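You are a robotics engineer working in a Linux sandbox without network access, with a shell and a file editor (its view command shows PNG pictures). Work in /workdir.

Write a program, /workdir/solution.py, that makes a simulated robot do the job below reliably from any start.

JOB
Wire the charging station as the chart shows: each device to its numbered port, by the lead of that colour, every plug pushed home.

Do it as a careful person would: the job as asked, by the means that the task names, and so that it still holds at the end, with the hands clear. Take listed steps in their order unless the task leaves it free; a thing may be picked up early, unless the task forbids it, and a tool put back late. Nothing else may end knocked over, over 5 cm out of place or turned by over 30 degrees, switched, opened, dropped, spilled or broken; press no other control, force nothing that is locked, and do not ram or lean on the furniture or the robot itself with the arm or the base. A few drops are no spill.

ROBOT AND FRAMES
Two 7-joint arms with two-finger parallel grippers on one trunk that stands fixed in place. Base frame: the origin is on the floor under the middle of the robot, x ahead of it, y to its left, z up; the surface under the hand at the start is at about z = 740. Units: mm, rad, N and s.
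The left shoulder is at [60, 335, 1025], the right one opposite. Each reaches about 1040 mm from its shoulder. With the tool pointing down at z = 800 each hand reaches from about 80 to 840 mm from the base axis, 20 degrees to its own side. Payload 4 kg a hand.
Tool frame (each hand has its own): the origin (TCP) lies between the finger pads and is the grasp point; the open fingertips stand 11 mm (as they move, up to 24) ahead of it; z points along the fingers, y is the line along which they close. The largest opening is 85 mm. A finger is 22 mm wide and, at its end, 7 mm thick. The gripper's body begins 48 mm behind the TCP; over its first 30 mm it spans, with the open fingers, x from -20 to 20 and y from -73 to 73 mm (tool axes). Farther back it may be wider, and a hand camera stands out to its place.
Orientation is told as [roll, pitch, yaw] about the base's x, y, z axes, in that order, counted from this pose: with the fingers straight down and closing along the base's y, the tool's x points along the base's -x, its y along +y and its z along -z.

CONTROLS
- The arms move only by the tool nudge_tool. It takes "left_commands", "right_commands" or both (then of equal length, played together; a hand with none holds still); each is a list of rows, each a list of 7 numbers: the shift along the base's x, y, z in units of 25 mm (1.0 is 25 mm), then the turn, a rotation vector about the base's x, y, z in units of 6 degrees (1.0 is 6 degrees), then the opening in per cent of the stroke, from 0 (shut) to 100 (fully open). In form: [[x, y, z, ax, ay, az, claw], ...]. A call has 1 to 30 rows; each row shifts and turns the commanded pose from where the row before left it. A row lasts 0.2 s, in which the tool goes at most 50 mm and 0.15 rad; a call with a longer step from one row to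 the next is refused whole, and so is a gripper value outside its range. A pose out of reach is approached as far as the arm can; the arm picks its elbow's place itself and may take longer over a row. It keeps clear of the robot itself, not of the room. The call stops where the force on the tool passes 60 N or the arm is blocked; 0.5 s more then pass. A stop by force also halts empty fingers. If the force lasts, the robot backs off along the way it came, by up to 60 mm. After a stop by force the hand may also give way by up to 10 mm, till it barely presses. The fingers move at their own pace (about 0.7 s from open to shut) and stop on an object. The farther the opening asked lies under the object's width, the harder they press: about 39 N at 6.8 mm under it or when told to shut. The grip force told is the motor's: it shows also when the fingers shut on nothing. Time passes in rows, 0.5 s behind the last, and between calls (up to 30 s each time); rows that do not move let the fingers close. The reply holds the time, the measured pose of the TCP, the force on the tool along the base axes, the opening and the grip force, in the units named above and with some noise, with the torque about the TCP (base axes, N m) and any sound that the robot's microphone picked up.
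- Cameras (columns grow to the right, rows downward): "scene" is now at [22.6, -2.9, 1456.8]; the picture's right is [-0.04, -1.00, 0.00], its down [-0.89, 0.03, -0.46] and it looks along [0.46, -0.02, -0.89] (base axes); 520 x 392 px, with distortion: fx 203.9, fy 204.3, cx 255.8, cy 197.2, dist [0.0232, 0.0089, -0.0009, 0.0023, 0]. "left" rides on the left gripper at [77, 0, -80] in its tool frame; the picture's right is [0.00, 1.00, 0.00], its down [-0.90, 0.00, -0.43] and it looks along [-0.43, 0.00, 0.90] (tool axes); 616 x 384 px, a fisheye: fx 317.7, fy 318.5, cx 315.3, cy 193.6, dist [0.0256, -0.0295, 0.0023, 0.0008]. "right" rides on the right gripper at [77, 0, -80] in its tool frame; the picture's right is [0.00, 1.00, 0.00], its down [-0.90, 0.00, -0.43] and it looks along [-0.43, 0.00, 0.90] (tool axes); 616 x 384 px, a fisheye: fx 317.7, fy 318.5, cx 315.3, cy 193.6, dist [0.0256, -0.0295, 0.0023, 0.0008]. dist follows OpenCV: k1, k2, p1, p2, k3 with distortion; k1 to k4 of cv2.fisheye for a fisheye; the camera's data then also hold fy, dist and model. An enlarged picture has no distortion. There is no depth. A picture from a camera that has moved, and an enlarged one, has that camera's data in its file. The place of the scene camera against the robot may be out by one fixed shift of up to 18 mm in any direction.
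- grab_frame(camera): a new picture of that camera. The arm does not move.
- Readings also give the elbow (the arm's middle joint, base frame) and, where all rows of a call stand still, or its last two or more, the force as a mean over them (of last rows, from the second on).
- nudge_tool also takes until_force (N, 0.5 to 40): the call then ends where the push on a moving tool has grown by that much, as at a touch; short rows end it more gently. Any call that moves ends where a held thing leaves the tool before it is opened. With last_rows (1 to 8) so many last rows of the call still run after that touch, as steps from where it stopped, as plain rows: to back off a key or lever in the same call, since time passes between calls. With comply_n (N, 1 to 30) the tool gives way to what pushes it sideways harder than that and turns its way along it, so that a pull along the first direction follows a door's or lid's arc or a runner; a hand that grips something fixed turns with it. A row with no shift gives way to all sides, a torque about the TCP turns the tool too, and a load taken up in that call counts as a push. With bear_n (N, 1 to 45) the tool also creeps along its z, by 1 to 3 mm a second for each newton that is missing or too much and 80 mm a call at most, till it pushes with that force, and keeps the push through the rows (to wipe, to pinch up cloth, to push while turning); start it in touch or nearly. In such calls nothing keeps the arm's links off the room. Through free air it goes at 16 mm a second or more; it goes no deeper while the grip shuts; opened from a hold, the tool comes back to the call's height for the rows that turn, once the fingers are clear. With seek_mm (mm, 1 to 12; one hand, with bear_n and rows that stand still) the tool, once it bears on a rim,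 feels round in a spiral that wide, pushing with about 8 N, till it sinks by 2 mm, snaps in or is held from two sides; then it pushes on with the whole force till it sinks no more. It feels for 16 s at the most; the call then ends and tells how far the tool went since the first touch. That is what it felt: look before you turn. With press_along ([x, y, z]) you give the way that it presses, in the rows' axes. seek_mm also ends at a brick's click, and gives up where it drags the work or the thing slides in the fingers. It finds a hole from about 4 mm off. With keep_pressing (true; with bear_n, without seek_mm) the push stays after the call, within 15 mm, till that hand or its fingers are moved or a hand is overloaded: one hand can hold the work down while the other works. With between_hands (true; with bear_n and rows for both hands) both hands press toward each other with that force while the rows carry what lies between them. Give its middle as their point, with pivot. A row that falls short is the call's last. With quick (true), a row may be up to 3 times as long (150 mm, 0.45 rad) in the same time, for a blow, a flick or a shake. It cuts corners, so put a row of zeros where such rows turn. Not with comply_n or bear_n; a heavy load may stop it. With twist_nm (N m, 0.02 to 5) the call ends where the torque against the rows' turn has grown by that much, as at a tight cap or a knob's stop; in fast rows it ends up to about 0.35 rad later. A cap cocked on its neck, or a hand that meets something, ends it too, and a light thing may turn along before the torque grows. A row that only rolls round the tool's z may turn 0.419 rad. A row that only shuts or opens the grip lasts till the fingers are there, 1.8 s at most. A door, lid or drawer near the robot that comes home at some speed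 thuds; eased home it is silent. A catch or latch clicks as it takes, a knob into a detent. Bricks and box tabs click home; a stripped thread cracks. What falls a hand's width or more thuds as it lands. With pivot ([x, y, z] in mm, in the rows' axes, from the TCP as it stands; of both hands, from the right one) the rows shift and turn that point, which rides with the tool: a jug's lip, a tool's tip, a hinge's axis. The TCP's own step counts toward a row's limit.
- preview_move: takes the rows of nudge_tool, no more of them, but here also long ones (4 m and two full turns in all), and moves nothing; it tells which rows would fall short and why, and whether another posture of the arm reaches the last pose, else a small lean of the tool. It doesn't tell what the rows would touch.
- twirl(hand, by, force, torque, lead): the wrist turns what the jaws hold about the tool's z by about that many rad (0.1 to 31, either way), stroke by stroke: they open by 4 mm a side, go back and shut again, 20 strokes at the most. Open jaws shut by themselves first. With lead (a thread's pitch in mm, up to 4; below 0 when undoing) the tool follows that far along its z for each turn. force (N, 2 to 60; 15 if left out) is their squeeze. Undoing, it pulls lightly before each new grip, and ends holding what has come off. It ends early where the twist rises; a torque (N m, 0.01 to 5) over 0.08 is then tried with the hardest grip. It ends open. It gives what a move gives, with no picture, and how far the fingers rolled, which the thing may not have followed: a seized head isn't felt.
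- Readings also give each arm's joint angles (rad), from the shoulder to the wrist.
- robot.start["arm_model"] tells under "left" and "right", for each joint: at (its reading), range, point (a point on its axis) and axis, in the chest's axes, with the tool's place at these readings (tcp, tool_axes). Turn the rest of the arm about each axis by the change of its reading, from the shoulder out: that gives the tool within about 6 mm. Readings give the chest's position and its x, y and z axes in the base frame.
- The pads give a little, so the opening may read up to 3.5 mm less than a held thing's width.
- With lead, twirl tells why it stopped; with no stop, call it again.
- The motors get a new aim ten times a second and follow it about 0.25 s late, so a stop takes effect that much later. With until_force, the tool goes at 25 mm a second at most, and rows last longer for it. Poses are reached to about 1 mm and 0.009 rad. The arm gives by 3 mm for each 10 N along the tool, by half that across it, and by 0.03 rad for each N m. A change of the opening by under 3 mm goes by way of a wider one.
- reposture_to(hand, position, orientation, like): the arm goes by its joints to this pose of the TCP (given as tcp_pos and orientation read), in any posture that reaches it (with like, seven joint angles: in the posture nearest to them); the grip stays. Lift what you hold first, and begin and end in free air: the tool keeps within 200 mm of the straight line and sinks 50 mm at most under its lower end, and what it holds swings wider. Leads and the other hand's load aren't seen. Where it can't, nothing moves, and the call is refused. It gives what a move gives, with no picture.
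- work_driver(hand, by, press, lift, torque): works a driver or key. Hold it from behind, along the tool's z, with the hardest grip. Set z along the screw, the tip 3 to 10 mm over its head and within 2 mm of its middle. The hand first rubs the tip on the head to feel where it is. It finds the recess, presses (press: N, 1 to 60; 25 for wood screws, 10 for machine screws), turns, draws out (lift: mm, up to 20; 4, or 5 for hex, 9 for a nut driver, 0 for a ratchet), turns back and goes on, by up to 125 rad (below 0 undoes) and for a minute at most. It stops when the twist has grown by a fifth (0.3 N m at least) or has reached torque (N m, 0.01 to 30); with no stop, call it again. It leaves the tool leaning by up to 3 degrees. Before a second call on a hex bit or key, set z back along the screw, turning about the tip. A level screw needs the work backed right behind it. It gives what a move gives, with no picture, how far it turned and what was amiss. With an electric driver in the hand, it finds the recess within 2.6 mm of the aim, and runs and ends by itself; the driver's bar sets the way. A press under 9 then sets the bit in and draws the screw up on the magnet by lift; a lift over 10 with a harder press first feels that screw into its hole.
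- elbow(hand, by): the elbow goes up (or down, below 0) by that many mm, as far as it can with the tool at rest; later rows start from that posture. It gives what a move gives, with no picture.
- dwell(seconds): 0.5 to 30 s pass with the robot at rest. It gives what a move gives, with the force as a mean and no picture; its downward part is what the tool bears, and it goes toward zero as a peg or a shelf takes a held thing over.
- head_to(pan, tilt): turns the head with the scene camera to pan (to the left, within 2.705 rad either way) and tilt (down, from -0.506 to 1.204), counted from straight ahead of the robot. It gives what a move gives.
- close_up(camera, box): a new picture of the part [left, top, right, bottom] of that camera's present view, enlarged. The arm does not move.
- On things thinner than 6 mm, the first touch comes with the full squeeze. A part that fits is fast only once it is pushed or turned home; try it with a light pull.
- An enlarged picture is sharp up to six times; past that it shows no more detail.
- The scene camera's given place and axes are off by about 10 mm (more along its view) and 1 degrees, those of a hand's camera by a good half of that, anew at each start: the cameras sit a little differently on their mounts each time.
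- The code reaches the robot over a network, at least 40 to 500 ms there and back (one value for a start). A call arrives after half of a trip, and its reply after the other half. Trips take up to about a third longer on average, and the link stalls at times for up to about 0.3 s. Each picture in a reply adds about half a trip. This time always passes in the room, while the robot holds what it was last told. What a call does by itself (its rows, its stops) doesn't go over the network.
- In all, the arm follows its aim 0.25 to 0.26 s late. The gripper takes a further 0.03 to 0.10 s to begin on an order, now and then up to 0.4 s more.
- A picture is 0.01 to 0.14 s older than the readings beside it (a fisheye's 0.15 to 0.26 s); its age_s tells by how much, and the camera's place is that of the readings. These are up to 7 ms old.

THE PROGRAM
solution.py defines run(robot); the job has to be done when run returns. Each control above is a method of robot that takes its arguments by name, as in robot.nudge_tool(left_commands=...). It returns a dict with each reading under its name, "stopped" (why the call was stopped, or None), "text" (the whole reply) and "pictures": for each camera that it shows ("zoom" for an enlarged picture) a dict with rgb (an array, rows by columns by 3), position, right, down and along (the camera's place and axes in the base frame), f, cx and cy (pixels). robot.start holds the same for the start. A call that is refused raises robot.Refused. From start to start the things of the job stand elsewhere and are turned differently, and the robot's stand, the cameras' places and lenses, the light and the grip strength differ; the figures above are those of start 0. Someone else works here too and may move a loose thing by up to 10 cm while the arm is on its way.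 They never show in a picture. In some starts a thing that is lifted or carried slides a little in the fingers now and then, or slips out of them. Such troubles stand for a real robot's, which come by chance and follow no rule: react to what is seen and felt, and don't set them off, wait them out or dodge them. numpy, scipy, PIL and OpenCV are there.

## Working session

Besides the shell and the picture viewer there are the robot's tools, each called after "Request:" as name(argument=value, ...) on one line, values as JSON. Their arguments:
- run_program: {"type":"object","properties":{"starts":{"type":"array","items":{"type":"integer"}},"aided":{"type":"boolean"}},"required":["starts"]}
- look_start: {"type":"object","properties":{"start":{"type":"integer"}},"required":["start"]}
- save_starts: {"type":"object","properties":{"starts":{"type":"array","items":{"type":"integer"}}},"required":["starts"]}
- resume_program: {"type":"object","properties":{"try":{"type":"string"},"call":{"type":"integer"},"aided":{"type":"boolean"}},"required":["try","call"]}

Start 0 reads:
time_s: 0.0
left_tcp_pos: [441.5, 127.8, 1061.8]
left_orientation: [-0.002, 0.0, 0.0]
left_ft_force: [0.5, -1.1, 0.5]
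left_ft_torque: [0.02, -0.01, -0.01]
left_grip_width: 85.1
left_grip_force: 0.0
left_joint angles: [-0.03, 0.387, -0.763, 1.436, 0.265, 1.421, 2.409]
left_elbow: [214.0, 340.7, 1416.5]
right_tcp_pos: [444.8, -312.5, 1063.5]
right_orientation: [0.0, 0.0, 0.0]
right_ft_force: [-0.5, -0.9, -0.9]
right_ft_torque: [-0.01, -0.03, 0.0]
right_grip_width: 85.0
right_grip_force: 0.0
right_joint angles: [-0.86, 0.616, -1.553, 1.569, 0.616, 1.562, 2.447]
right_elbow: [204.3, -517.3, 1373.8]
chest position: [0.0, -0.1, 1024.9]
chest axes: [[1.0, 0.0004, 0.0], [-0.0004, 1.0, 0.0], [0.0, 0.0, 1.0]]
head pan, tilt: [-0.037, 1.094]
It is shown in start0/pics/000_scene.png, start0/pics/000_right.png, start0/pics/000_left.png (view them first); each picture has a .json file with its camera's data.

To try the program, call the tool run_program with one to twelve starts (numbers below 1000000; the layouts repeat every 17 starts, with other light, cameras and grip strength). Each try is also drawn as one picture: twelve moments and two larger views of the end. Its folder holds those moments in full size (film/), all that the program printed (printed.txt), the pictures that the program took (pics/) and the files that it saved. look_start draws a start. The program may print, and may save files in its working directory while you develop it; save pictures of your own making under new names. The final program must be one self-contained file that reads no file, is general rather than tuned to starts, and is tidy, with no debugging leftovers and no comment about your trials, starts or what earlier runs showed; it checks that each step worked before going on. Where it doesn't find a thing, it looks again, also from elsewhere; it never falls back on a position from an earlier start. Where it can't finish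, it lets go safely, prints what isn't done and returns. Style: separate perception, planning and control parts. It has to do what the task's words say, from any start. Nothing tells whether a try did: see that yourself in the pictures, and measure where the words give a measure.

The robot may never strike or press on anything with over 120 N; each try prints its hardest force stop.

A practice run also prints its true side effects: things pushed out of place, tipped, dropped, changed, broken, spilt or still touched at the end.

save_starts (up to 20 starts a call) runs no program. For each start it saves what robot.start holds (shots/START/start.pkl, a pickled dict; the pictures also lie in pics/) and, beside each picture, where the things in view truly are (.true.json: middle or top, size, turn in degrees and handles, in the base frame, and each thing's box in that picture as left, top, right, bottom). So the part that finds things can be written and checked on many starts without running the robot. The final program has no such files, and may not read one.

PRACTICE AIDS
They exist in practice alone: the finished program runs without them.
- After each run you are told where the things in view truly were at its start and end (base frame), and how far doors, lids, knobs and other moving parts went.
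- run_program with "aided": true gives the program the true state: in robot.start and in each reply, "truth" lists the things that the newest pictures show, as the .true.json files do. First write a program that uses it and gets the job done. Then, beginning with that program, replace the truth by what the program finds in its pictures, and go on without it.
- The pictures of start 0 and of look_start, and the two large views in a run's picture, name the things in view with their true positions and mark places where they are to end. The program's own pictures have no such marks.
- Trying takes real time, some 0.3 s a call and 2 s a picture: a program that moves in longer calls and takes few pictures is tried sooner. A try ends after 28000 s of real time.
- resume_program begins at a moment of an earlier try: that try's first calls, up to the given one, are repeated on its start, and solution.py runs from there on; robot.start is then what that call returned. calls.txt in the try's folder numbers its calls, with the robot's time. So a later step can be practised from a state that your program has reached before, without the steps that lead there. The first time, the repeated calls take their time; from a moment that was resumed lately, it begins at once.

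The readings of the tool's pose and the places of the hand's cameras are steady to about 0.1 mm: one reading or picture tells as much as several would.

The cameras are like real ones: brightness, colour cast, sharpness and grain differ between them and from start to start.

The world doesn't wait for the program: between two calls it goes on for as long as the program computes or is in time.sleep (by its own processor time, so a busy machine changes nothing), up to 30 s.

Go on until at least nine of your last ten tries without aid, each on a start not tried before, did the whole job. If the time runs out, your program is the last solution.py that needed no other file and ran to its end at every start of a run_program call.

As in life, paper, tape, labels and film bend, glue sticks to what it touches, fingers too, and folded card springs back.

```bash
cd /workdir; ls -laR . | head -50; cat start0/pics/*.json; nproc; free -g; python3 -c "import cv2, numpy, scipy; print(cv2.__version__, numpy.__version__, scipy.__version__)"
```

```text
.:
total 16
drwxr-xr-x  4 agent agent 4096 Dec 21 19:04 .
drwxr-xr-x 22 root  root  4096 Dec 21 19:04 ..
drwxr-xr-x  2 agent agent 4096 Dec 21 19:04 pics
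drwxr-xr-x  3 agent agent 4096 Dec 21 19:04 start0

./pics:
total 8
drwxr-xr-x 2 agent agent 4096 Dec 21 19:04 .
drwxr-xr-x 4 agent agent 4096 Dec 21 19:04 ..

./start0:
total 12
drwxr-xr-x 3 agent agent 4096 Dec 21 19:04 .
drwxr-xr-x 4 agent agent 4096 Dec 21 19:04 ..
drwxr-xr-x 2 agent agent 4096 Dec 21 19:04 pics

./start0/pics:
total 908
drwxr-xr-x 2 agent agent   4096 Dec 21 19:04 .
drwxr-xr-x 3 agent agent   4096 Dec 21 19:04 ..
-rw-r--r-- 1 agent agent    266 Jan  1  1970 000_left.json
-rw-r--r-- 1 agent agent 321552 Jan  1  1970 000_left.png
-rw-r--r-- 1 agent agent    270 Jan  1  1970 000_right.json
-rw-r--r-- 1 agent agent 300670 Jan  1  1970 000_right.png
-rw-r--r-- 1 agent agent    273 Jan  1  1970 000_scene.json
-rw-r--r-- 1 agent agent 281371 Jan  1  1970 000_scene.png
{"position": [363.9, 127.4, 1141.9], "right": [0.0001, 1.0, -0.0019], "down": [0.9028, 0.0007, 0.43], "along": [0.43, -0.0018, -0.9028], "f": 317.7, "cx": 315.3, "cy": 193.6, "fy": 318.5, "dist": [0.0256, -0.0295, 0.0023, 0.0008], "model": "fisheye", "age_s": 0.216}{"position": [368.5, -312.7, 1143.5], "right": [-0.0004, 1.0, 0.0002], "down": [0.9026, 0.0001, 0.4304], "along": [0.4304, 0.0004, -0.9026], "f": 317.7, "cx": 315.3, "cy": 193.6, "fy": 318.5, "dist": [0.0256, -0.0295, 0.0023, 0.0008], "model": "fisheye", "age_s": 0.238}{"position": [22.6, -2.9, 1456.8], "right": [-0.0359, -0.9994, 0.0], "down": [-0.8881, 0.0319, -0.4585], "along": [0.4582, -0.0165, -0.8887], "f": 203.9, "cx": 255.8, "cy": 197.2, "fy": 204.3, "dist": [0.0232, 0.0089, -0.0009, 0.0023, 0], "model": "radial", "age_s": 0.049}2
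               total        used        free      shared  buff/cache   available
Mem:               3           0           3           0           0           3
Swap:              0           0           0
4.12.0 2.3.5 1.16.1
```

View /workdir/start0/pics/000_scene.png

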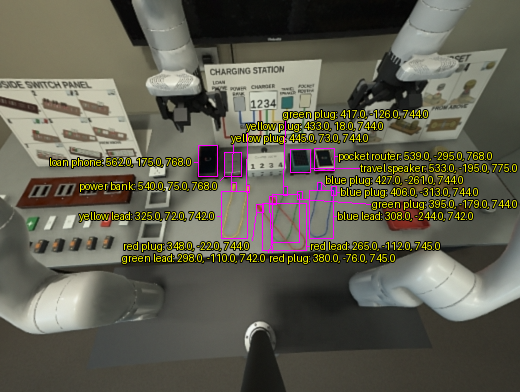

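View /workdir/start0/pics/000_right.png

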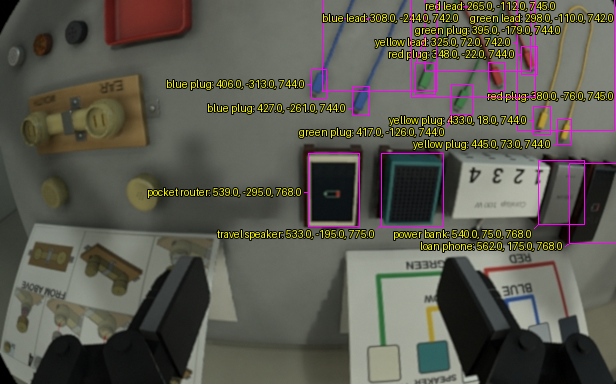

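View /workdir/start0/pics/000_left.png

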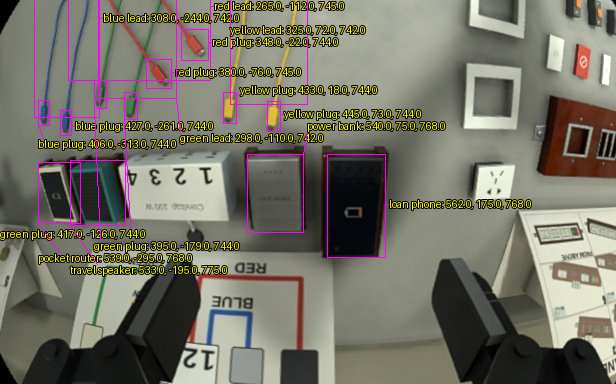

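Request:
save_starts(starts=[0,1,2,3,4,5,6,7,8,9,10,11,12,13,14,15,16])

```text
shots/0: start.pkl, pics/000_scene.true.json, pics/000_right.true.json, pics/000_left.true.json
shots/1: start.pkl, pics/000_scene.true.json, pics/000_right.true.json, pics/000_left.true.json
shots/2: start.pkl, pics/000_scene.true.json, pics/000_right.true.json, pics/000_left.true.json
shots/3: start.pkl, pics/000_scene.true.json, pics/000_right.true.json, pics/000_left.true.json
shots/4: start.pkl, pics/000_scene.true.json, pics/000_right.true.json, pics/000_left.true.json
shots/5: start.pkl, pics/000_scene.true.json, pics/000_right.true.json, pics/000_left.true.json
shots/6: start.pkl, pics/000_scene.true.json, pics/000_right.true.json, pics/000_left.true.json
shots/7: start.pkl, pics/000_scene.true.json, pics/000_right.true.json, pics/000_left.true.json
shots/8: start.pkl, pics/000_scene.true.json, pics/000_right.true.json, pics/000_left.true.json
shots/9: start.pkl, pics/000_scene.true.json, pics/000_right.true.json, pics/000_left.true.json
shots/10: start.pkl, pics/000_scene.true.json, pics/000_right.true.json, pics/000_left.true.json
shots/11: start.pkl, pics/000_scene.true.json, pics/000_right.true.json, pics/000_left.true.json
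shots/12: start.pkl, pics/000_scene.true.json, pics/000_right.true.json, pics/000_left.true.json
shots/13: start.pkl, pics/000_scene.true.json, pics/000_right.true.json, pics/000_left.true.json
shots/14: start.pkl, pics/000_scene.true.json, pics/000_right.true.json, pics/000_left.true.json
shots/15: start.pkl, pics/000_scene.true.json, pics/000_right.true.json, pics/000_left.true.json
shots/16: start.pkl, pics/000_scene.true.json, pics/000_right.true.json, pics/000_left.true.json
```

Request:
look_start(start=1)

```text
time_s: 0.0
left_tcp_pos: [436.9, 143.0, 1059.6]
left_orientation: [0.0, 0.0, 0.0]
left_ft_force: [-0.3, -0.1, 0.2]
left_ft_torque: [0.05, -0.01, -0.01]
left_grip_width: 85.2
left_grip_force: 0.0
left_joint angles: [0.148, 0.302, -0.424, 1.484, 0.126, 1.382, 2.562]
left_elbow: [183.5, 317.5, 1427.7]
right_tcp_pos: [484.0, -247.5, 1005.5]
right_orientation: [0.0, 0.0, 0.0]
right_ft_force: [-0.4, 0.1, 0.9]
right_ft_torque: [-0.03, -0.01, 0.02]
right_grip_width: 85.2
right_grip_force: 0.1
right_joint angles: [-0.531, 0.6, -1.194, 1.566, 0.565, 1.367, 2.421]
right_elbow: [255.3, -455.4, 1376.0]
chest position: [-0.1, 0.0, 1024.8]
chest axes: [[1.0, 0.0004, 0.0], [-0.0004, 1.0, 0.0], [0.0, 0.0, 1.0]]
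head pan, tilt: [-0.049, 1.175]
pictures: runs/002_start1/pics/000_scene.png, runs/002_start1/pics/000_right.png, runs/002_start1/pics/000_left.png
```

```bash
cd /workdir; ls -R shots/0; cat shots/0/pics/000_scene.true.json; echo; python3 -c "
import pickle
d=pickle.load(open('shots/0/start.pkl','rb'))
for k,v in d.items():
    if k=='pictures':
        for c,p in v.items(): print(c,{a:(b if a!='rgb' else b.shape) for a,b in p.items()})
    else: print(k,v)
"
```

```text
shots/0:
pics
start.pkl

shots/0/pics:
000_left.json
000_left.png
000_left.true.json
000_right.json
000_right.png
000_right.true.json
000_scene.json
000_scene.png
000_scene.true.json
{"time_s": 0.0, "things": [{"name": "red lead", "centre": [265.0, -112.0, 745.0], "corners": [[187.0, -132.0, 743.0], [212.0, -172.0, 742.0], [365.0, -85.0, 746.0], [333.0, -32.0, 745.0]], "top_z": 746.0, "box": [262, 203, 306, 250]}, {"name": "red plug", "centre": [348.0, -22.0, 744.0], "size": [12.0, 8.0, 38.0], "yaw": -57.0, "tilt": 88, "foot_top_z": [740.0, 749.0], "box": [256, 204, 263, 212]}, {"name": "red plug", "centre": [380.0, -76.0, 745.0], "size": [12.0, 8.0, 38.0], "yaw": -58.0, "tilt": 87, "foot_top_z": [740.0, 750.0], "box": [269, 196, 276, 204]}, {"name": "blue lead", "centre": [308.0, -244.0, 742.0], "corners": [[232.0, -239.0, 742.0], [390.0, -306.0, 744.0], [410.0, -254.0, 744.0], [240.0, -196.0, 742.0]], "top_z": 744.0, "box": [309, 190, 333, 238]}, {"name": "blue plug", "centre": [427.0, -261.0, 744.0], "size": [12.0, 8.0, 38.0], "yaw": -112.0, "tilt": 90, "foot_top_z": [740.0, 748.0], "box": [317, 182, 321, 190]}, {"name": "blue plug", "centre": [406.0, -313.0, 744.0], "size": [12.0, 8.0, 38.0], "yaw": -112.0, "tilt": 90, "foot_top_z": [740.0, 748.0], "box": [331, 186, 336, 195]}, {"name": "yellow lead",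 "centre": [325.0, 72.0, 742.0], "corners": [[247.0, 69.0, 742.0], [415.0, 22.0, 744.0], [428.0, 77.0, 744.0], [254.0, 113.0, 742.0]], "top_z": 744.0, "box": [221, 191, 247, 238]}, {"name": "yellow plug", "centre": [445.0, 73.0, 744.0], "size": [12.0, 8.0, 38.0], "yaw": -103.0, "tilt": 90, "foot_top_z": [740.0, 748.0], "box": [231, 182, 236, 191]}, {"name": "yellow plug", "centre": [433.0, 18.0, 744.0], "size": [12.0, 8.0, 38.0], "yaw": -103.0, "tilt": 90, "foot_top_z": [740.0, 748.0], "box": [246, 185, 249, 192]}, {"name": "green lead", "centre": [298.0, -110.0, 742.0], "corners": [[219.0, -101.0, 742.0], [378.0, -173.0, 744.0], [401.0, -119.0, 744.0], [236.0, -63.0, 742.0]], "top_z": 744.0, "box": [272, 194, 299, 242]}, {"name": "green plug", "centre": [417.0, -126.0, 744.0], "size": [12.0, 8.0, 38.0], "yaw": -112.0, "tilt": 90, "foot_top_z": [740.0, 748.0], "box": [283, 186, 287, 195]}, {"name": "green plug", "centre": [395.0, -179.0, 744.0], "size": [12.0, 8.0, 38.0], "yaw": -109.0, "tilt": 90, "foot_top_z": [740.0, 748.0], "box": [297, 191, 302, 199]}, {"name": "pocket router", "centre": [539.0, -295.0, 768.0], "size": [62.0, 98.0, 16.0], "yaw": -90.0, "tilt": 0, "foot_top_z": [760.0, 776.0], "box": [314, 148, 334, 170]}, {"name": "power bank", "centre": [540.0, 75.0, 768.0], "size": [64.0, 100.0, 22.0], "yaw": -90.0, "tilt": 0, "foot_top_z": [757.0, 779.0], "box": [224, 152, 241, 176]}, {"name": "loan phone", "centre": [562.0, 175.0, 768.0], "size": [70.0, 145.0, 14.0], "yaw": -90.0, "tilt": 0, "foot_top_z": [761.0, 775.0], "box": [198, 145, 217, 176]}, {"name": "travel speaker", "centre": [533.0, -195.0, 775.0], "size": [66.0, 86.0, 36.0], "yaw": -90.0, "tilt": 0, "foot_top_z": [757.0, 793.0], "box": [290, 149, 310, 172]}]}
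stopped None
text time_s: 0.0
left_tcp_pos: [441.5, 127.8, 1061.8]
left_orientation: [-0.002, 0.0, 0.0]
left_ft_force: [0.5, -1.1, 0.5]
left_ft_torque: [0.02, -0.01, -0.01]
left_grip_width: 85.1
left_grip_force: 0.0
left_joint angles: [-0.03, 0.387, -0.763, 1.436, 0.265, 1.421, 2.409]
left_elbow: [214.0, 340.7, 1416.5]
right_tcp_pos: [444.8, -312.5, 1063.5]
right_orientation: [0.0, 0.0, 0.0]
right_ft_force: [-0.5, -0.9, -0.9]
right_ft_torque: [-0.01, -0.03, 0.0]
right_grip_width: 85.0
right_grip_force: 0.0
right_joint angles: [-0.86, 0.616, -1.553, 1.569, 0.616, 1.562, 2.447]
right_elbow: [204.3, -517.3, 1373.8]
chest position: [0.0, -0.1, 1024.9]
chest axes: [[1.0, 0.0004, 0.0], [-0.0004, 1.0, 0.0], [0.0, 0.0, 1.0]]
head pan, tilt: [-0.037, 1.094]
time_s 0.0
left_tcp_pos [441.5, 127.8, 1061.8]
left_orientation [-0.002, 0.0, 0.0]
left_ft_force [0.5, -1.1, 0.5]
left_ft_torque [0.02, -0.01, -0.01]
left_grip_width 85.1
left_grip_force 0.0
left_joint angles [-0.03, 0.387, -0.763, 1.436, 0.265, 1.421, 2.409]
left_elbow [214.0, 340.7, 1416.5]
right_tcp_pos [444.8, -312.5, 1063.5]
right_orientation [0.0, 0.0, 0.0]
right_ft_force [-0.5, -0.9, -0.9]
right_ft_torque [-0.01, -0.03, 0.0]
right_grip_width 85.0
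right_grip_force 0.0
right_joint angles [-0.86, 0.616, -1.553, 1.569, 0.616, 1.562, 2.447]
right_elbow [204.3, -517.3, 1373.8]
chest position [0.0, -0.1, 1024.9]
chest axes [[1.0, 0.0004, 0.0], [-0.0004, 1.0, 0.0], [0.0, 0.0, 1.0]]
head pan, tilt [-0.037, 1.094]
scene {'position': array([  22.6,   -2.9, 1456.8]), 'right': array([-0.0359, -0.9994,  0.    ]), 'down': array([-0.8881,  0.0319, -0.4585]), 'along': array([ 0.4582, -0.0165, -0.8887]), 'f': 203.9, 'cx': 255.8, 'cy': 197.2, 'fy': 204.3, 'dist': array([ 0.0232,  0.0089, -0.0009,  0.0023,  0.    ]), 'model': 'radial', 'age_s': 0.049, 'rgb': (392, 520, 3)}
right {'position': array([ 368.5, -312.7, 1143.5]), 'right': array([-4.e-04,  1.e+00,  2.e-04]), 'down': array([9.026e-01, 1.000e-04, 4.304e-01]), 'along': array([ 4.304e-01,  4.000e-04, -9.026e-01]), 'f': 317.7, 'cx': 315.3, 'cy': 193.6, 'fy': 318.5, 'dist': array([ 0.0256, -0.0295,  0.0023,  0.0008]), 'model': 'fisheye', 'age_s': 0.238, 'rgb': (384, 616, 3)}
left {'position': array([ 363.9,  127.4, 1141.9]), 'right': array([ 1.0e-04,  1.0e+00, -1.9e-03]), 'down': array([9.028e-01, 7.000e-04, 4.300e-01]), 'along': array([ 0.43  , -0.0018, -0.9028]), 'f': 317.7, 'cx': 315.3, 'cy': 193.6, 'fy': 318.5, 'dist': array([ 0.0256, -0.0295,  0.0023,  0.0008]), 'model': 'fisheye', 'age_s': 0.216, 'rgb': (384, 616, 3)}
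arm_model {'left': {'at': [-0.02932, 0.38799, -0.76184, 1.43658, 0.26616, 1.4214, 2.40786], 'range': [[-3.05433, 3.05433], [-2.19911, 2.19911], [-3.05433, 3.05433], [0.03491, 2.53073], [-3.05433, 3.05433], [-2.04204, 2.04204], [-3.05433, 3.05433]], 'point': [[60.0, 330.0, -128.4], [59.8, 335.4, 0.0], [139.2, 344.1, 194.7], [214.8, 341.7, 391.2], [363.9, 198.8, 362.1], [441.5, 128.4, 346.5], [441.5, 128.0, 179.0]], 'axis': [[0.0, 0.0, -1.0], [-0.0293, 0.9996, 0.0], [0.3782, 0.0111, 0.9257], [0.6175, 0.7419, -0.2611], [0.7341, -0.6629, -0.1475], [0.6701, 0.7423, -0.001], [0.0003, -0.0017, -1.0]], 'slides': [False, False, False, False, False, False, False], 'tcp': [441.5, 127.8, 37.0], 'tool_axes': [[-1.0, 0.0006, -0.0003], [0.0006, 1.0, -0.0017], [0.0003, -0.0017, -1.0]]}, 'right': {'at': [-0.86097, 0.6161, -1.55299, 1.56835, 0.61628, 1.5619, 2.44782], 'range': [[-3.05433, 3.05433], [-2.19911, 2.19911], [-3.05433, 3.05433], [0.03491, 2.53073], [-3.05433, 3.05433], [-2.04204, 2.04204], [-3.05433, 3.05433]], 'point': [[60.0, -330.0, -128.4], [55.9, -333.5, 0.0], [130.3, -429.9, 171.7], [206.2, -518.0, 347.1], [363.2, -380.7, 349.1], [444.5, -312.9, 348.2], [444.5, -312.7, 180.7]], 'axis': [[0.0, 0.0, 1.0], [0.7584, 0.6517, 0.0], [-0.3766, 0.4382, -0.8162], [-0.5183, 0.6305, 0.5777], [-0.7688, -0.6395, 0.0082], [-0.6395, 0.7688, -0.0003], [-0.0007, -0.0001, 1.0]], 'slides': [False, False, False, False, False, False, False], 'tcp': [444.6, -312.7, 38.7], 'tool_axes': [[-1.0, -0.0001, -0.0007], [-0.0001, 1.0, 0.0001], [0.0007, 0.0001, -1.0]]}}
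```

```bash
cd /workdir; mkdir -p tmp; python3 -c "
import cv2,numpy as np
ims=[]
for s in range(17):
    im=cv2.imread(f'shots/{s}/pics/000_scene.png')
    c=im[30:290,130:390]
    c=cv2.resize(c,None,fx=2,fy=2,interpolation=cv2.INTER_CUBIC)
    cv2.putText(c,str(s),(5,25),0,0.9,(0,255,255),2)
    ims.append(c)
ims.append(ims[0]*0)
cv2.imwrite('tmp/a.png',np.vstack([np.hstack(ims[i*3:i*3+3]) for i in range(3)]))
cv2.imwrite('tmp/b.png',np.vstack([np.hstack(ims[9+i*3:9+i*3+3]) for i in range(3)]))
"
```

```text
(no output)
```

View /workdir/tmp/a.png

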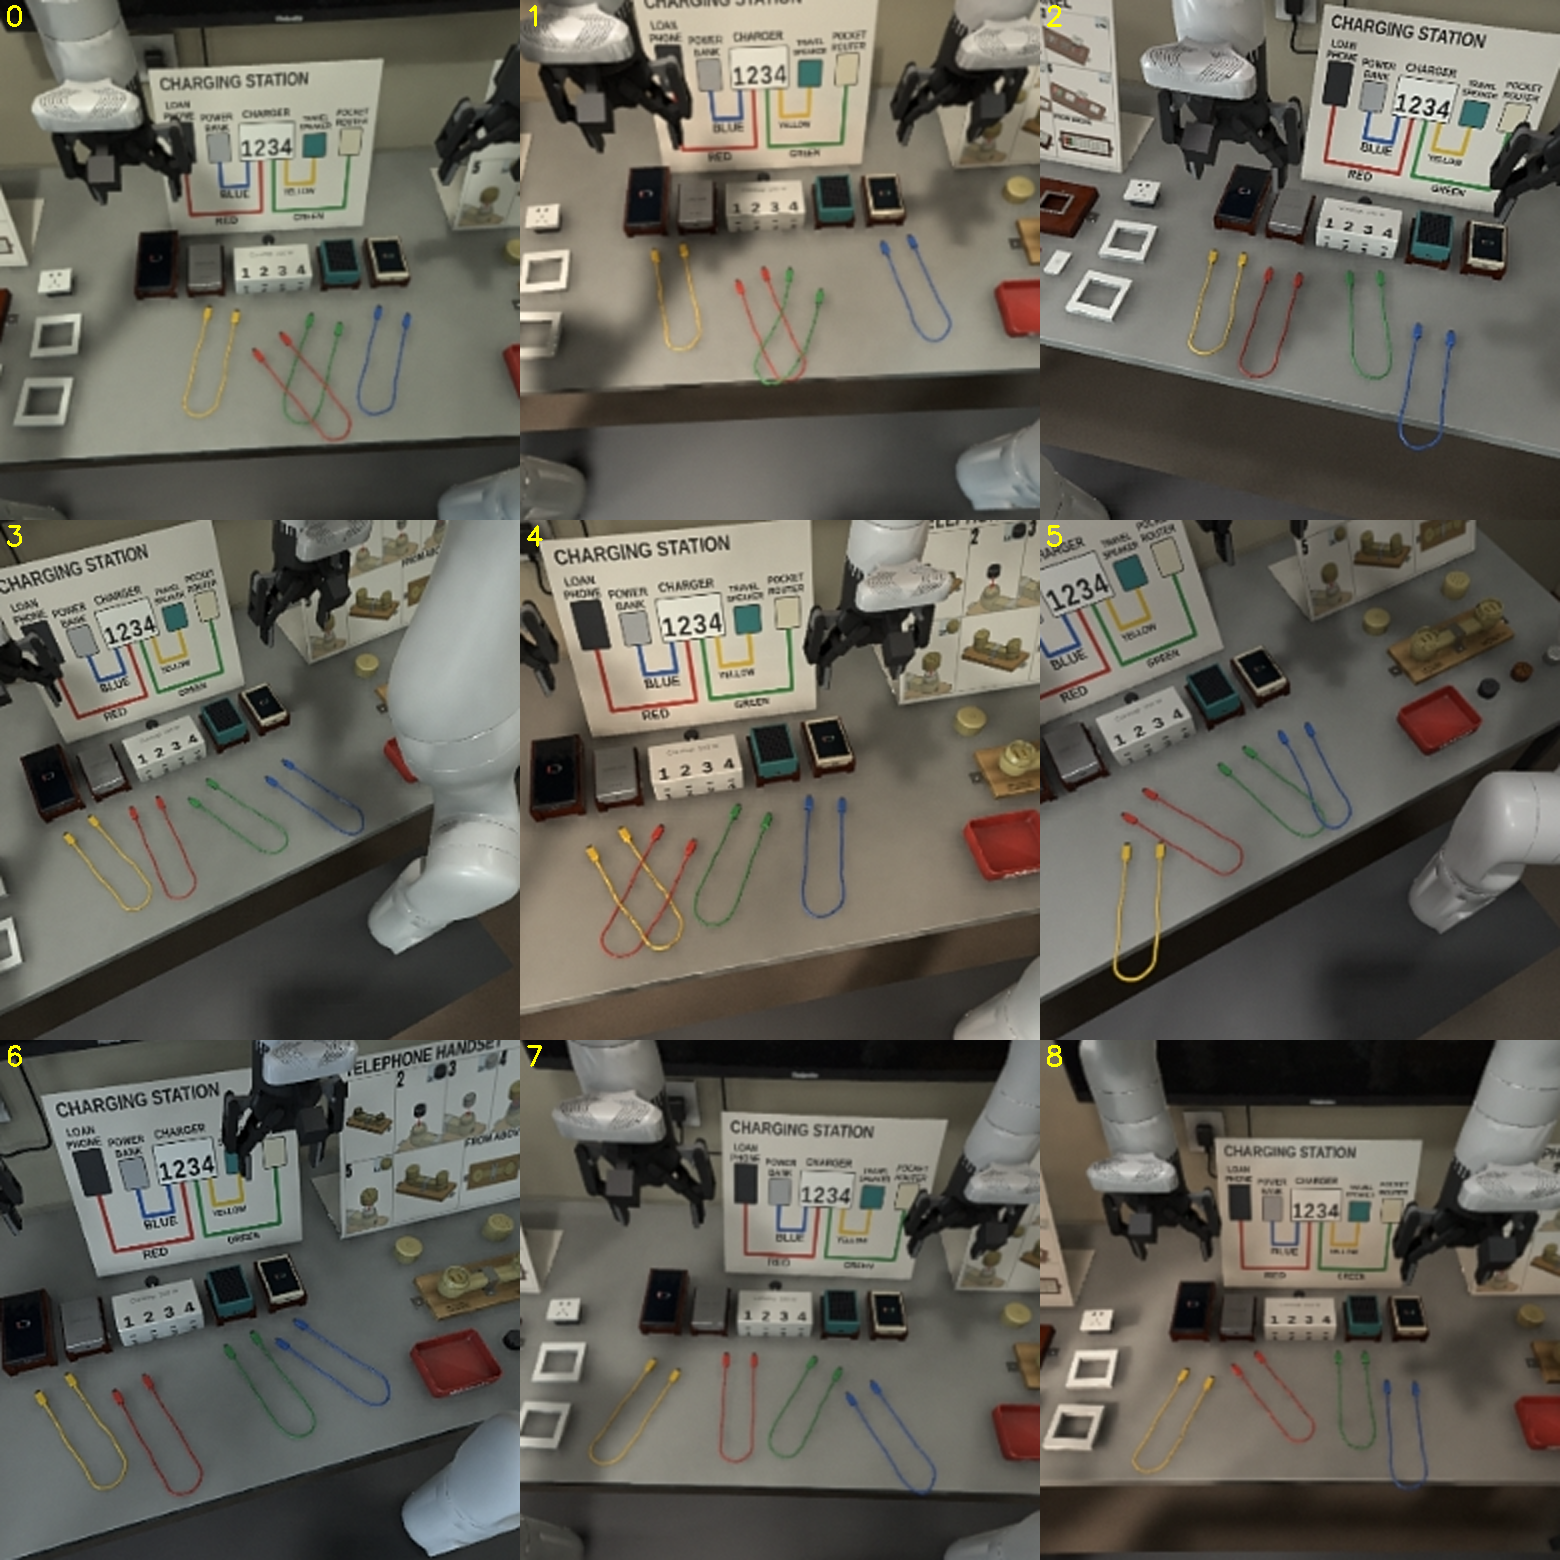

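View /workdir/tmp/b.png

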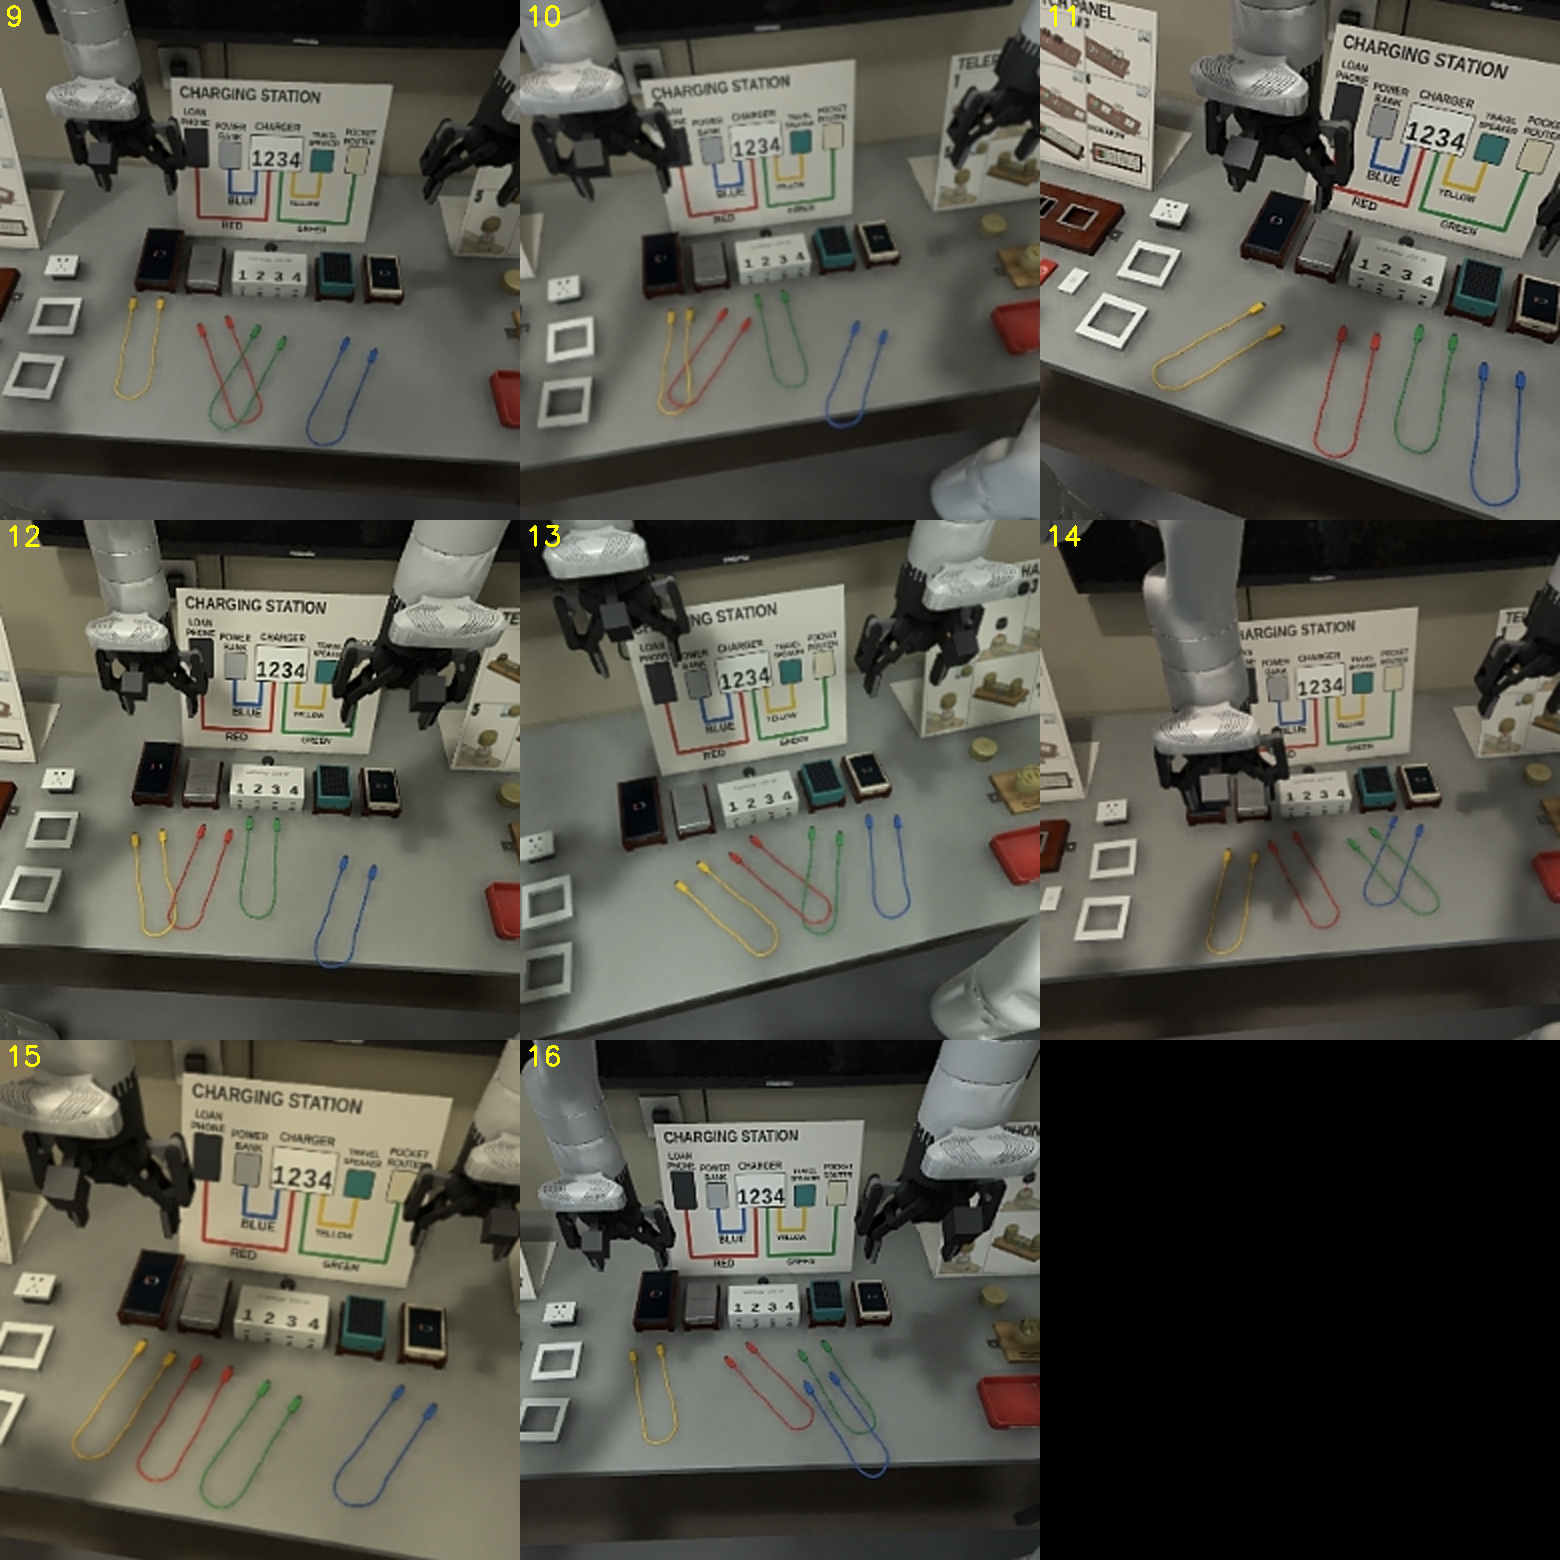

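```bash
cd /workdir; python3 -c "
import json,pickle
for s in range(17):
    t=json.load(open(f'shots/{s}/pics/000_scene.true.json'))['things']
    d=pickle.load(open(f'shots/{s}/start.pkl','rb'))
    print('---',s,d['left_tcp_pos'],d['right_tcp_pos'],d['chest position'],d['head pan, tilt'], d['scene']['f'],d['left']['f'],d['right']['f'])
    for x in t:
        if 'lead' in x['name']: continue
        print('  ',x['name'],x['centre'],x['yaw'],x['tilt'],end=';')
    print()
"
```

```text
Traceback (most recent call last):
  File "<string>", line 6, in <module>
    print('---',s,d['left_tcp_pos'],d['right_tcp_pos'],d['chest position'],d['head pan, tilt'], d['scene']['f'],d['left']['f'],d['right']['f'])
                                                                                                ~^^^^^^^^^
KeyError: 'scene'
```

```bash
cd /workdir; python3 -c "
import json,pickle
for s in range(17):
    t=json.load(open(f'shots/{s}/pics/000_scene.true.json'))['things']
    d=pickle.load(open(f'shots/{s}/start.pkl','rb'))
    p=d['pictures']
    print('---',s,d['left_tcp_pos'],d['right_tcp_pos'],d['chest position'],d['head pan, tilt'], p['scene']['f'],p['left']['f'],p['right']['f'])
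    for x in t:
        if 'lead' in x['name']: continue
        print(' ',x['name'][:3],[int(v) for v in x['centre']],int(x['yaw']),end=';')
    print()
"
```

```text
--- 0 [441.5, 127.8, 1061.8] [444.8, -312.5, 1063.5] [0.0, -0.1, 1024.9] [-0.037, 1.094] 203.9 317.7 317.7
  red [348, -22, 744] -57;  red [380, -76, 745] -58;  blu [427, -261, 744] -112;  blu [406, -313, 744] -112;  yel [445, 73, 744] -103;  yel [433, 18, 744] -103;  gre [417, -126, 744] -112;  gre [395, -179, 744] -109;  poc [539, -295, 768] -90;  pow [540, 75, 768] -90;  loa [562, 175, 768] -90;  tra [533, -195, 775] -90;
--- 1 [436.9, 143.0, 1059.6] [484.0, -247.5, 1005.5] [-0.1, 0.0, 1024.8] [-0.049, 1.175] 211.1 317.7 317.7
  red [411, 45, 744] -73;  red [436, -5, 744] -75;  blu [482, -238, 744] -79;  blu [493, -293, 744] -79;  yel [488, 207, 744] -79;  yel [499, 152, 744] -79;  gre [431, -49, 744] -100;  gre [383, -102, 744] -105;  poc [589, -245, 768] -90;  tra [583, -145, 775] -90;  pow [590, 125, 768] -90;  loa [612, 225, 768] -90;
--- 2 [423.9, 178.5, 1081.5] [432.0, -156.9, 1084.4] [-0.1, 0.0, 1024.7] [0.241, 1.021] 244.7 317.7 317.7
  red [548, 184, 744] -90;  red [547, 128, 744] -90;  blu [489, -95, 744] -92;  blu [487, -151, 744] -92;  yel [564, 295, 744] -84;  yel [570, 240, 744] -84;  gre [575, 37, 744] -77;  gre [587, -17, 744] -77;  tra [683, -95, 775] -90;  poc [689, -195, 768] -90;  pow [690, 175, 768] -90;  scr [435, -430, 755] -90;
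--- 3 [538.0, 76.6, 1003.7] [481.3, -336.4, 1025.1] [0.1, 0.0, 1024.8] [-0.464, 1.161] 205.4 317.7 317.7
  red [477, 4, 744] -91;  red [476, -52, 744] -91;  blu [419, -276, 744] -67;  blu [441, -328, 744] -67;  yel [479, 134, 744] -74;  yel [495, 80, 744] -74;  gre [445, -115, 744] -64;  gre [469, -165, 744] -64;  pow [590, 25, 768] -90;  loa [612, 125, 768] -90;  poc [589, -345, 768] -90;  tra [583, -245, 775] -90;
--- 4 [510.3, 186.5, 1034.3] [490.0, -235.2, 1005.4] [0.0, -0.0, 1024.9] [-0.213, 1.059] 254.1 317.7 317.7
  red [473, 70, 745] -120;  red [436, 21, 744] -117;  blu [483, -187, 744] -106;  blu [468, -240, 744] -106;  yel [454, 175, 744] -69;  yel [481, 122, 744] -66;  gre [490, -61, 744] -120;  gre [462, -110, 744] -120;  poc [589, -245, 768] -90;  tra [583, -145, 775] -90;  pow [590, 125, 768] -90;  loa [612, 225, 768] -90;
--- 5 [523.6, 145.7, 1015.3] [476.8, -261.0, 1084.6] [0.1, 0.1, 1024.9] [-0.513, 1.201] 225.6 317.7 317.7
  red [435, 40, 744] -62;  red [462, -9, 744] -62;  blu [451, -268, 744] -92;  blu [441, -319, 744] -100;  yel [380, 69, 744] -117;  yel [354, 19, 744] -117;  gre [443, -144, 744] -74;  gre [453, -200, 744] -73;  loa [612, 175, 768] -90;  pow [590, 75, 768] -90;  tra [583, -195, 775] -90;  poc [589, -295, 768] -90;
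--- 6 [514.1, 176.5, 1024.9] [498.8, -215.9, 1050.5] [-0.1, -0.0, 1024.8] [-0.291, 1.066] 226.0 317.7 317.7
  red [390, 91, 744] -74;  red [406, 37, 744] -74;  blu [413, -211, 744] -56;  blu [444, -257, 744] -56;  yel [425, 216, 744] -68;  yel [446, 164, 744] -68;  gre [424, -114, 744] -75;  gre [439, -168, 744] -75;  pow [540, 125, 768] -90;  loa [562, 225, 768] -90;  tra [533, -145, 775] -90;  poc [539, -245, 768] -90;
--- 7 [437.0, 142.6, 1086.5] [477.7, -259.3, 1002.4] [0.2, -0.0, 1024.8] [-0.007, 1.091] 201.7 317.7 317.7
  red [427, 86, 744] -89;  red [428, 30, 744] -89;  blu [347, -160, 744] -62;  blu [374, -209, 744] -62;  yel [411, 235, 744] -115;  yel [388, 185, 744] -115;  gre [427, -86, 744] -117;  gre [402, -136, 744] -117;  poc [539, -245, 768] -90;  tra [533, -145, 775] -90;  pow [540, 125, 768] -90;  loa [562, 225, 768] -90;
--- 8 [512.1, 181.9, 1044.2] [423.0, -180.5, 1084.3] [-0.1, -0.2, 1024.8] [0.002, 0.997] 209.0 317.7 317.7
  red [510, 120, 744] -55;  red [542, 75, 744] -55;  blu [469, -182, 744] -94;  blu [465, -238, 744] -94;  yel [497, 227, 744] -110;  yel [478, 174, 744] -110;  gre [541, -89, 744] -91;  gre [540, -145, 744] -91;  pow [640, 125, 768] -90;  loa [662, 225, 768] -90;  cov [510, 410, 747] -87;  tra [633, -145, 775] -90;
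--- 9 [510.0, 187.6, 1041.4] [479.5, -256.0, 1071.1] [0.2, -0.1, 1024.9] [0.058, 1.045] 206.2 317.7 317.7
  red [448, 118, 744] -65;  red [470, 65, 744] -66;  blu [434, -162, 744] -114;  blu [412, -213, 744] -114;  yel [502, 267, 744] -87;  yel [504, 211, 744] -87;  gre [451, 13, 745] -113;  gre [428, -39, 744] -113;  pow [590, 125, 768] -90;  loa [612, 225, 768] -90;  poc [589, -245, 768] -90;  tra [583, -145, 775] -90;
--- 10 [449.6, 96.6, 1101.2] [453.7, -394.5, 1076.1] [-0.0, -0.1, 1024.7] [-0.162, 1.049] 206.9 317.7 317.7
  red [471, 12, 744] -127;  red [439, -31, 744] -128;  blu [395, -247, 744] -122;  blu [366, -295, 744] -122;  yel [482, 116, 744] -97;  yel [481, 79, 744] -99;  gre [491, -65, 744] -87;  gre [493, -121, 744] -87;  poc [589, -345, 768] -90;  tra [583, -245, 775] -90;  pow [590, 25, 768] -90;  loa [612, 125, 768] -90;
--- 11 [424.3, 177.1, 1077.1] [517.7, -165.8, 1006.1] [-0.2, -0.1, 1024.7] [0.321, 1.004] 253.4 317.7 317.7
  red [486, 95, 744] -86;  red [491, 39, 744] -86;  blu [495, -134, 744] -86;  blu [498, -190, 744] -86;  yel [487, 246, 744] -125;  yel [455, 201, 744] -125;  gre [531, -24, 744] -89;  gre [532, -80, 744] -89;  tra [633, -95, 775] -90;  poc [639, -195, 768] -90;  pow [640, 175, 768] -90;  scr [385, -430, 755] -90;
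--- 12 [519.9, 158.1, 1014.7] [434.8, -149.0, 1087.9] [-0.1, 0.0, 1024.8] [0.054, 1.049] 209.8 317.7 317.7
  red [476, 117, 744] -101;  red [468, 62, 744] -102;  blu [422, -165, 744] -109;  blu [404, -218, 744] -109;  yel [449, 246, 744] -74;  yel [460, 193, 744] -78;  gre [502, 22, 744] -91;  gre [501, -34, 744] -91;  pow [590, 125, 768] -90;  loa [612, 225, 768] -90;  tra [583, -145, 775] -90;  poc [589, -245, 768] -90;
--- 13 [542.3, 35.3, 1093.1] [448.8, -306.6, 1066.3] [0.0, -0.0, 1025.0] [-0.244, 1.066] 208.4 317.7 317.7
  red [418, -39, 744] -57;  red [445, -86, 744] -60;  blu [436, -318, 744] -106;  blu [420, -372, 744] -106;  yel [382, 70, 744] -55;  yel [414, 24, 744] -55;  gre [436, -198, 744] -109;  gre [411, -247, 744] -112;  tra [533, -245, 775] -90;  poc [539, -345, 768] -90;  pow [540, 25, 768] -90;  loa [562, 125, 768] -90;
--- 14 [374.5, 35.3, 1060.5] [476.5, -361.1, 1084.3] [0.1, 0.0, 1024.7] [-0.093, 0.997] 207.1 317.7 317.7
  red [514, -11, 744] -71;  red [532, -64, 744] -71;  blu [553, -273, 744] -119;  blu [525, -322, 744] -119;  yel [500, 83, 744] -101;  yel [489, 28, 744] -101;  gre [503, -179, 745] -62;  gre [528, -228, 745] -60;  poc [639, -345, 768] -90;  tra [633, -245, 775] -90;  pow [640, 25, 768] -90;  scr [385, -580, 755] -90;
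--- 15 [415.7, 196.5, 1097.6] [518.9, -161.1, 1022.7] [-0.0, 0.0, 1024.7] [0.161, 1.009] 258.5 317.7 317.7
  red [478, 168, 744] -105;  red [464, 114, 744] -105;  blu [478, -161, 744] -118;  blu [452, -210, 744] -118;  yel [493, 267, 744] -106;  yel [478, 213, 744] -106;  gre [449, 51, 744] -111;  gre [429, -1, 744] -111;  tra [583, -95, 775] -90;  poc [589, -195, 768] -90;  pow [590, 175, 768] -90;  cha [794, 40, 873] -90;
--- 16 [509.2, 189.8, 1007.7] [419.7, -188.1, 1095.9] [0.1, 0.0, 1024.9] [-0.038, 1.014] 204.6 317.7 317.7
  red [500, 62, 744] -52;  red [534, 17, 744] -52;  blu [434, -94, 744] -65;  blu [454, -147, 744] -64;  yel [520, 262, 744] -75;  yel [535, 208, 744] -75;  gre [510, -88, 744] -66;  gre [533, -139, 744] -66;  pow [640, 125, 768] -90;  loa [662, 225, 768] -90;  cov [510, 410, 747] -87;  soc [625, 425, 754] -86;
```

```bash
cd /workdir; cat > solution.py <<'EOF'
import numpy as np, cv2, pickle
from scipy.spatial.transform import Rotation as Rot

R0 = np.diag([-1.0, 1.0, -1.0])
def ori2R(o): return Rot.from_euler('xyz', o).as_matrix() @ R0

def run(robot):
    st = robot.start
    T = {t['name']: t for t in st['truth']} if isinstance(st['truth'], list) else st['truth']
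    print(type(st['truth']), st['truth'])
    r = robot.close_up(camera='scene', box=[190, 130, 280, 200])
    print(r.keys()); print(r['text'])
    print({k:(v if k!='rgb' else v.shape) for k,v in r['pictures']['zoom'].items()})
    r = robot.close_up(camera='scene', box=[250, 130, 340, 200])
    r = robot.close_up(camera='scene', box=[200, 55, 330, 145])
    cur = st
    def move(hand, p, R, claw=100):
        nonlocal cur
        p0 = np.array(cur[hand+'_tcp_pos']); Rc = ori2R(cur[hand+'_orientation'])
        rv = Rot.from_matrix(R @ Rc.T).as_rotvec(); d = np.array(p) - p0
        n = int(max(1, np.ceil(np.linalg.norm(d)/30), np.ceil(np.linalg.norm(rv)/0.12)))
        rows = [list(d/n/25) + list(np.degrees(rv)/n/6) + [claw]]*n
        cur = robot.nudge_tool(**{hand+'_commands': rows})
        print(cur['text'], list(cur.get('pictures', {}).keys()))
    move('left', [380, 60, 860], ori2R([0, -0.3, 0]))
    robot.grab_frame(camera='left')
    robot.close_up(camera='left', box=[150, 100, 350, 250])
    move('left', [430, 60, 800], ori2R([0, -0.5, 0]))
    robot.grab_frame(camera='left')
    move('left', [430, -60, 800], ori2R([0, -0.5, 0]))
    robot.grab_frame(camera='left')
    r = robot.close_up(camera='left', box=[200, 100, 420, 260])
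    print({k:(v if k!='rgb' else v.shape) for k,v in r['pictures']['zoom'].items()})
EOF
```

```text
(no output)
```

Request:
run_program(starts=[0], aided=true)

```text
start 0: the program ran to its end; ended at 8 s after 11 calls; force stops 0; side effects: none; picture: runs/003_start0/film.png
truly, at the start (base frame, mm): red lead middle [265.0, -112.0, 745.0]; red plug middle [348.0, -22.0, 744.0], turned -57.0 degrees; red plug middle [380.0, -76.0, 745.0], turned -58.0 degrees; blue lead middle [308.0, -244.0, 742.0]; blue plug middle [427.0, -261.0, 744.0], turned -112.0 degrees; blue plug middle [406.0, -313.0, 744.0], turned -112.0 degrees; yellow lead middle [325.0, 72.0, 742.0]; yellow plug middle [445.0, 73.0, 744.0], turned -103.0 degrees; yellow plug middle [433.0, 18.0, 744.0], turned -103.0 degrees; green lead middle [298.0, -110.0, 742.0]; green plug middle [417.0, -126.0, 744.0], turned -112.0 degrees; green plug middle [395.0, -179.0, 744.0], turned -109.0 degrees; pocket router middle [539.0, -295.0, 768.0], turned -90.0 degrees; power bank middle [540.0, 75.0, 768.0], turned -90.0 degrees; loan phone middle [562.0, 175.0, 768.0], turned -90.0 degrees; travel speaker middle [533.0, -195.0, 775.0], turned -90.0 degrees
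truly, at the end (base frame, mm): red lead middle [265.0, -112.0, 745.0]; red plug middle [348.0, -22.0, 744.0], turned -57.0 degrees; red plug middle [380.0, -76.0, 745.0], turned -58.0 degrees; blue lead middle [308.0, -244.0, 742.0]; blue plug middle [427.0, -261.0, 744.0], turned -112.0 degrees; blue plug middle [406.0, -313.0, 744.0], turned -112.0 degrees; yellow lead middle [325.0, 72.0, 742.0]; yellow plug middle [445.0, 73.0, 744.0], turned -103.0 degrees; yellow plug middle [433.0, 18.0, 744.0], turned -103.0 degrees; green lead middle [298.0, -110.0, 742.0]; green plug middle [417.0, -126.0, 744.0], turned -112.0 degrees; green plug middle [395.0, -179.0, 744.0], turned -109.0 degrees; travel speaker middle [533.0, -195.0, 775.0], turned -90.0 degrees; power bank middle [540.0, 75.0, 768.0], turned -90.0 degrees; pocket router middle [539.0, -295.0, 768.0], turned -90.0 degrees; loan phone middle [562.0, 175.0, 768.0], turned -90.0 degrees
ip_width: 85.1
left_grip_force: 0.1
left_joint angles: [0.494, 0.469, -0.496, 2.082, 0.843, 0.628, 1.529]
left_elbow: [229.0, 245.7, 1397.0]
right_tcp_pos: [444.8, -312.5, 1063.5]
right_orientation: [0.0, 0.0, 0.0]
right_ft_force: [0.2, 0.5, 0.0]
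right_ft_torque: [0.0, -0.01, 0.03]
right_grip_width: 85.0
right_grip_force: 0.1
right_joint angles: [-0.859, 0.616, -1.552, 1.567, 0.616, 1.562, 2.447]
right_elbow: [207.8, -515.3, 1369.8]
left joints allow a turn about the tool's z of: [1.745, -6.283]
chest position: [0.0, -0.1, 1024.9]
chest axes: [[1.0, 0.0, 0.0], [0.0, 1.0, 0.0], [0.0, 0.0, 1.0]]
head pan, tilt: [-0.037, 1.094] []
time_s: 5.3
left_tcp_pos: [430.6, 59.9, 799.0]
left_orientation: [-0.007, -0.504, 0.011]
left_ft_force: [-0.4, 0.7, 0.3]
left_ft_torque: [-0.05, -0.02, -0.03]
left_grip_width: 85.1
left_grip_force: 0.1
left_joint angles: [0.833, 0.625, -0.066, 2.182, 1.585, 0.419, 0.742]
left_elbow: [230.6, 154.8, 1365.8]
right_tcp_pos: [444.8, -312.5, 1063.5]
right_orientation: [0.0, 0.0, 0.0]
right_ft_force: [-0.7, 0.1, -0.5]
right_ft_torque: [0.02, 0.03, -0.01]
right_grip_width: 85.0
right_grip_force: 0.1
right_joint angles: [-0.86, 0.616, -1.552, 1.567, 0.616, 1.562, 2.447]
right_elbow: [205.6, -519.8, 1371.4]
left joints allow a turn about the tool's z of: [2.269, -3.665]
chest position: [-0.1, -0.1, 1024.9]
chest axes: [[1.0, 0.0, 0.0001], [0.0, 1.0, 0.0], [-0.0001, 0.0, 1.0]]
head pan, tilt: [-0.037, 1.094] []
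time_s: 7.0
left_tcp_pos: [430.0, -60.1, 800.9]
left_orientation: [0.005, -0.499, -0.007]
left_ft_force: [1.0, 0.3, -0.8]
left_ft_torque: [0.01, 0.03, 0.0]
left_grip_width: 85.1
left_grip_force: 0.0
left_joint angles: [0.902, 0.749, -0.222, 1.838, 1.159, 0.639, 1.11]
left_elbow: [238.4, 110.1, 1332.3]
right_tcp_pos: [444.8, -312.5, 1063.5]
right_orientation: [0.0, -0.002, 0.0]
right_ft_force: [-0.6, 0.0, 0.2]
right_ft_torque: [-0.02, -0.01, 0.04]
right_grip_width: 85.0
right_grip_force: 0.1
right_joint angles: [-0.86, 0.616, -1.553, 1.567, 0.616, 1.562, 2.447]
right_elbow: [205.6, -519.8, 1371.4]
left joints allow a turn about the tool's z of: [2.094, -5.76]
chest position: [0.0, -0.1, 1024.9]
chest axes: [[1.0, 0.0, 0.0], [0.0, 1.0, 0.0], [0.0, 0.0, 1.0]]
head pan, tilt: [-0.037, 1.094] []
{'position': array([323.8, -60. , 834.8]), 'right': array([0.0057, 1.    , 0.0018]), 'down': array([ 0.5862, -0.0048,  0.8101]), 'along': array([ 0.8101, -0.0035, -0.5862]), 'f': 831.1, 'cx': 324.0, 'cy': 347.3, 'age_s': 0.235, 'rgb': (616, 616, 3)}
```

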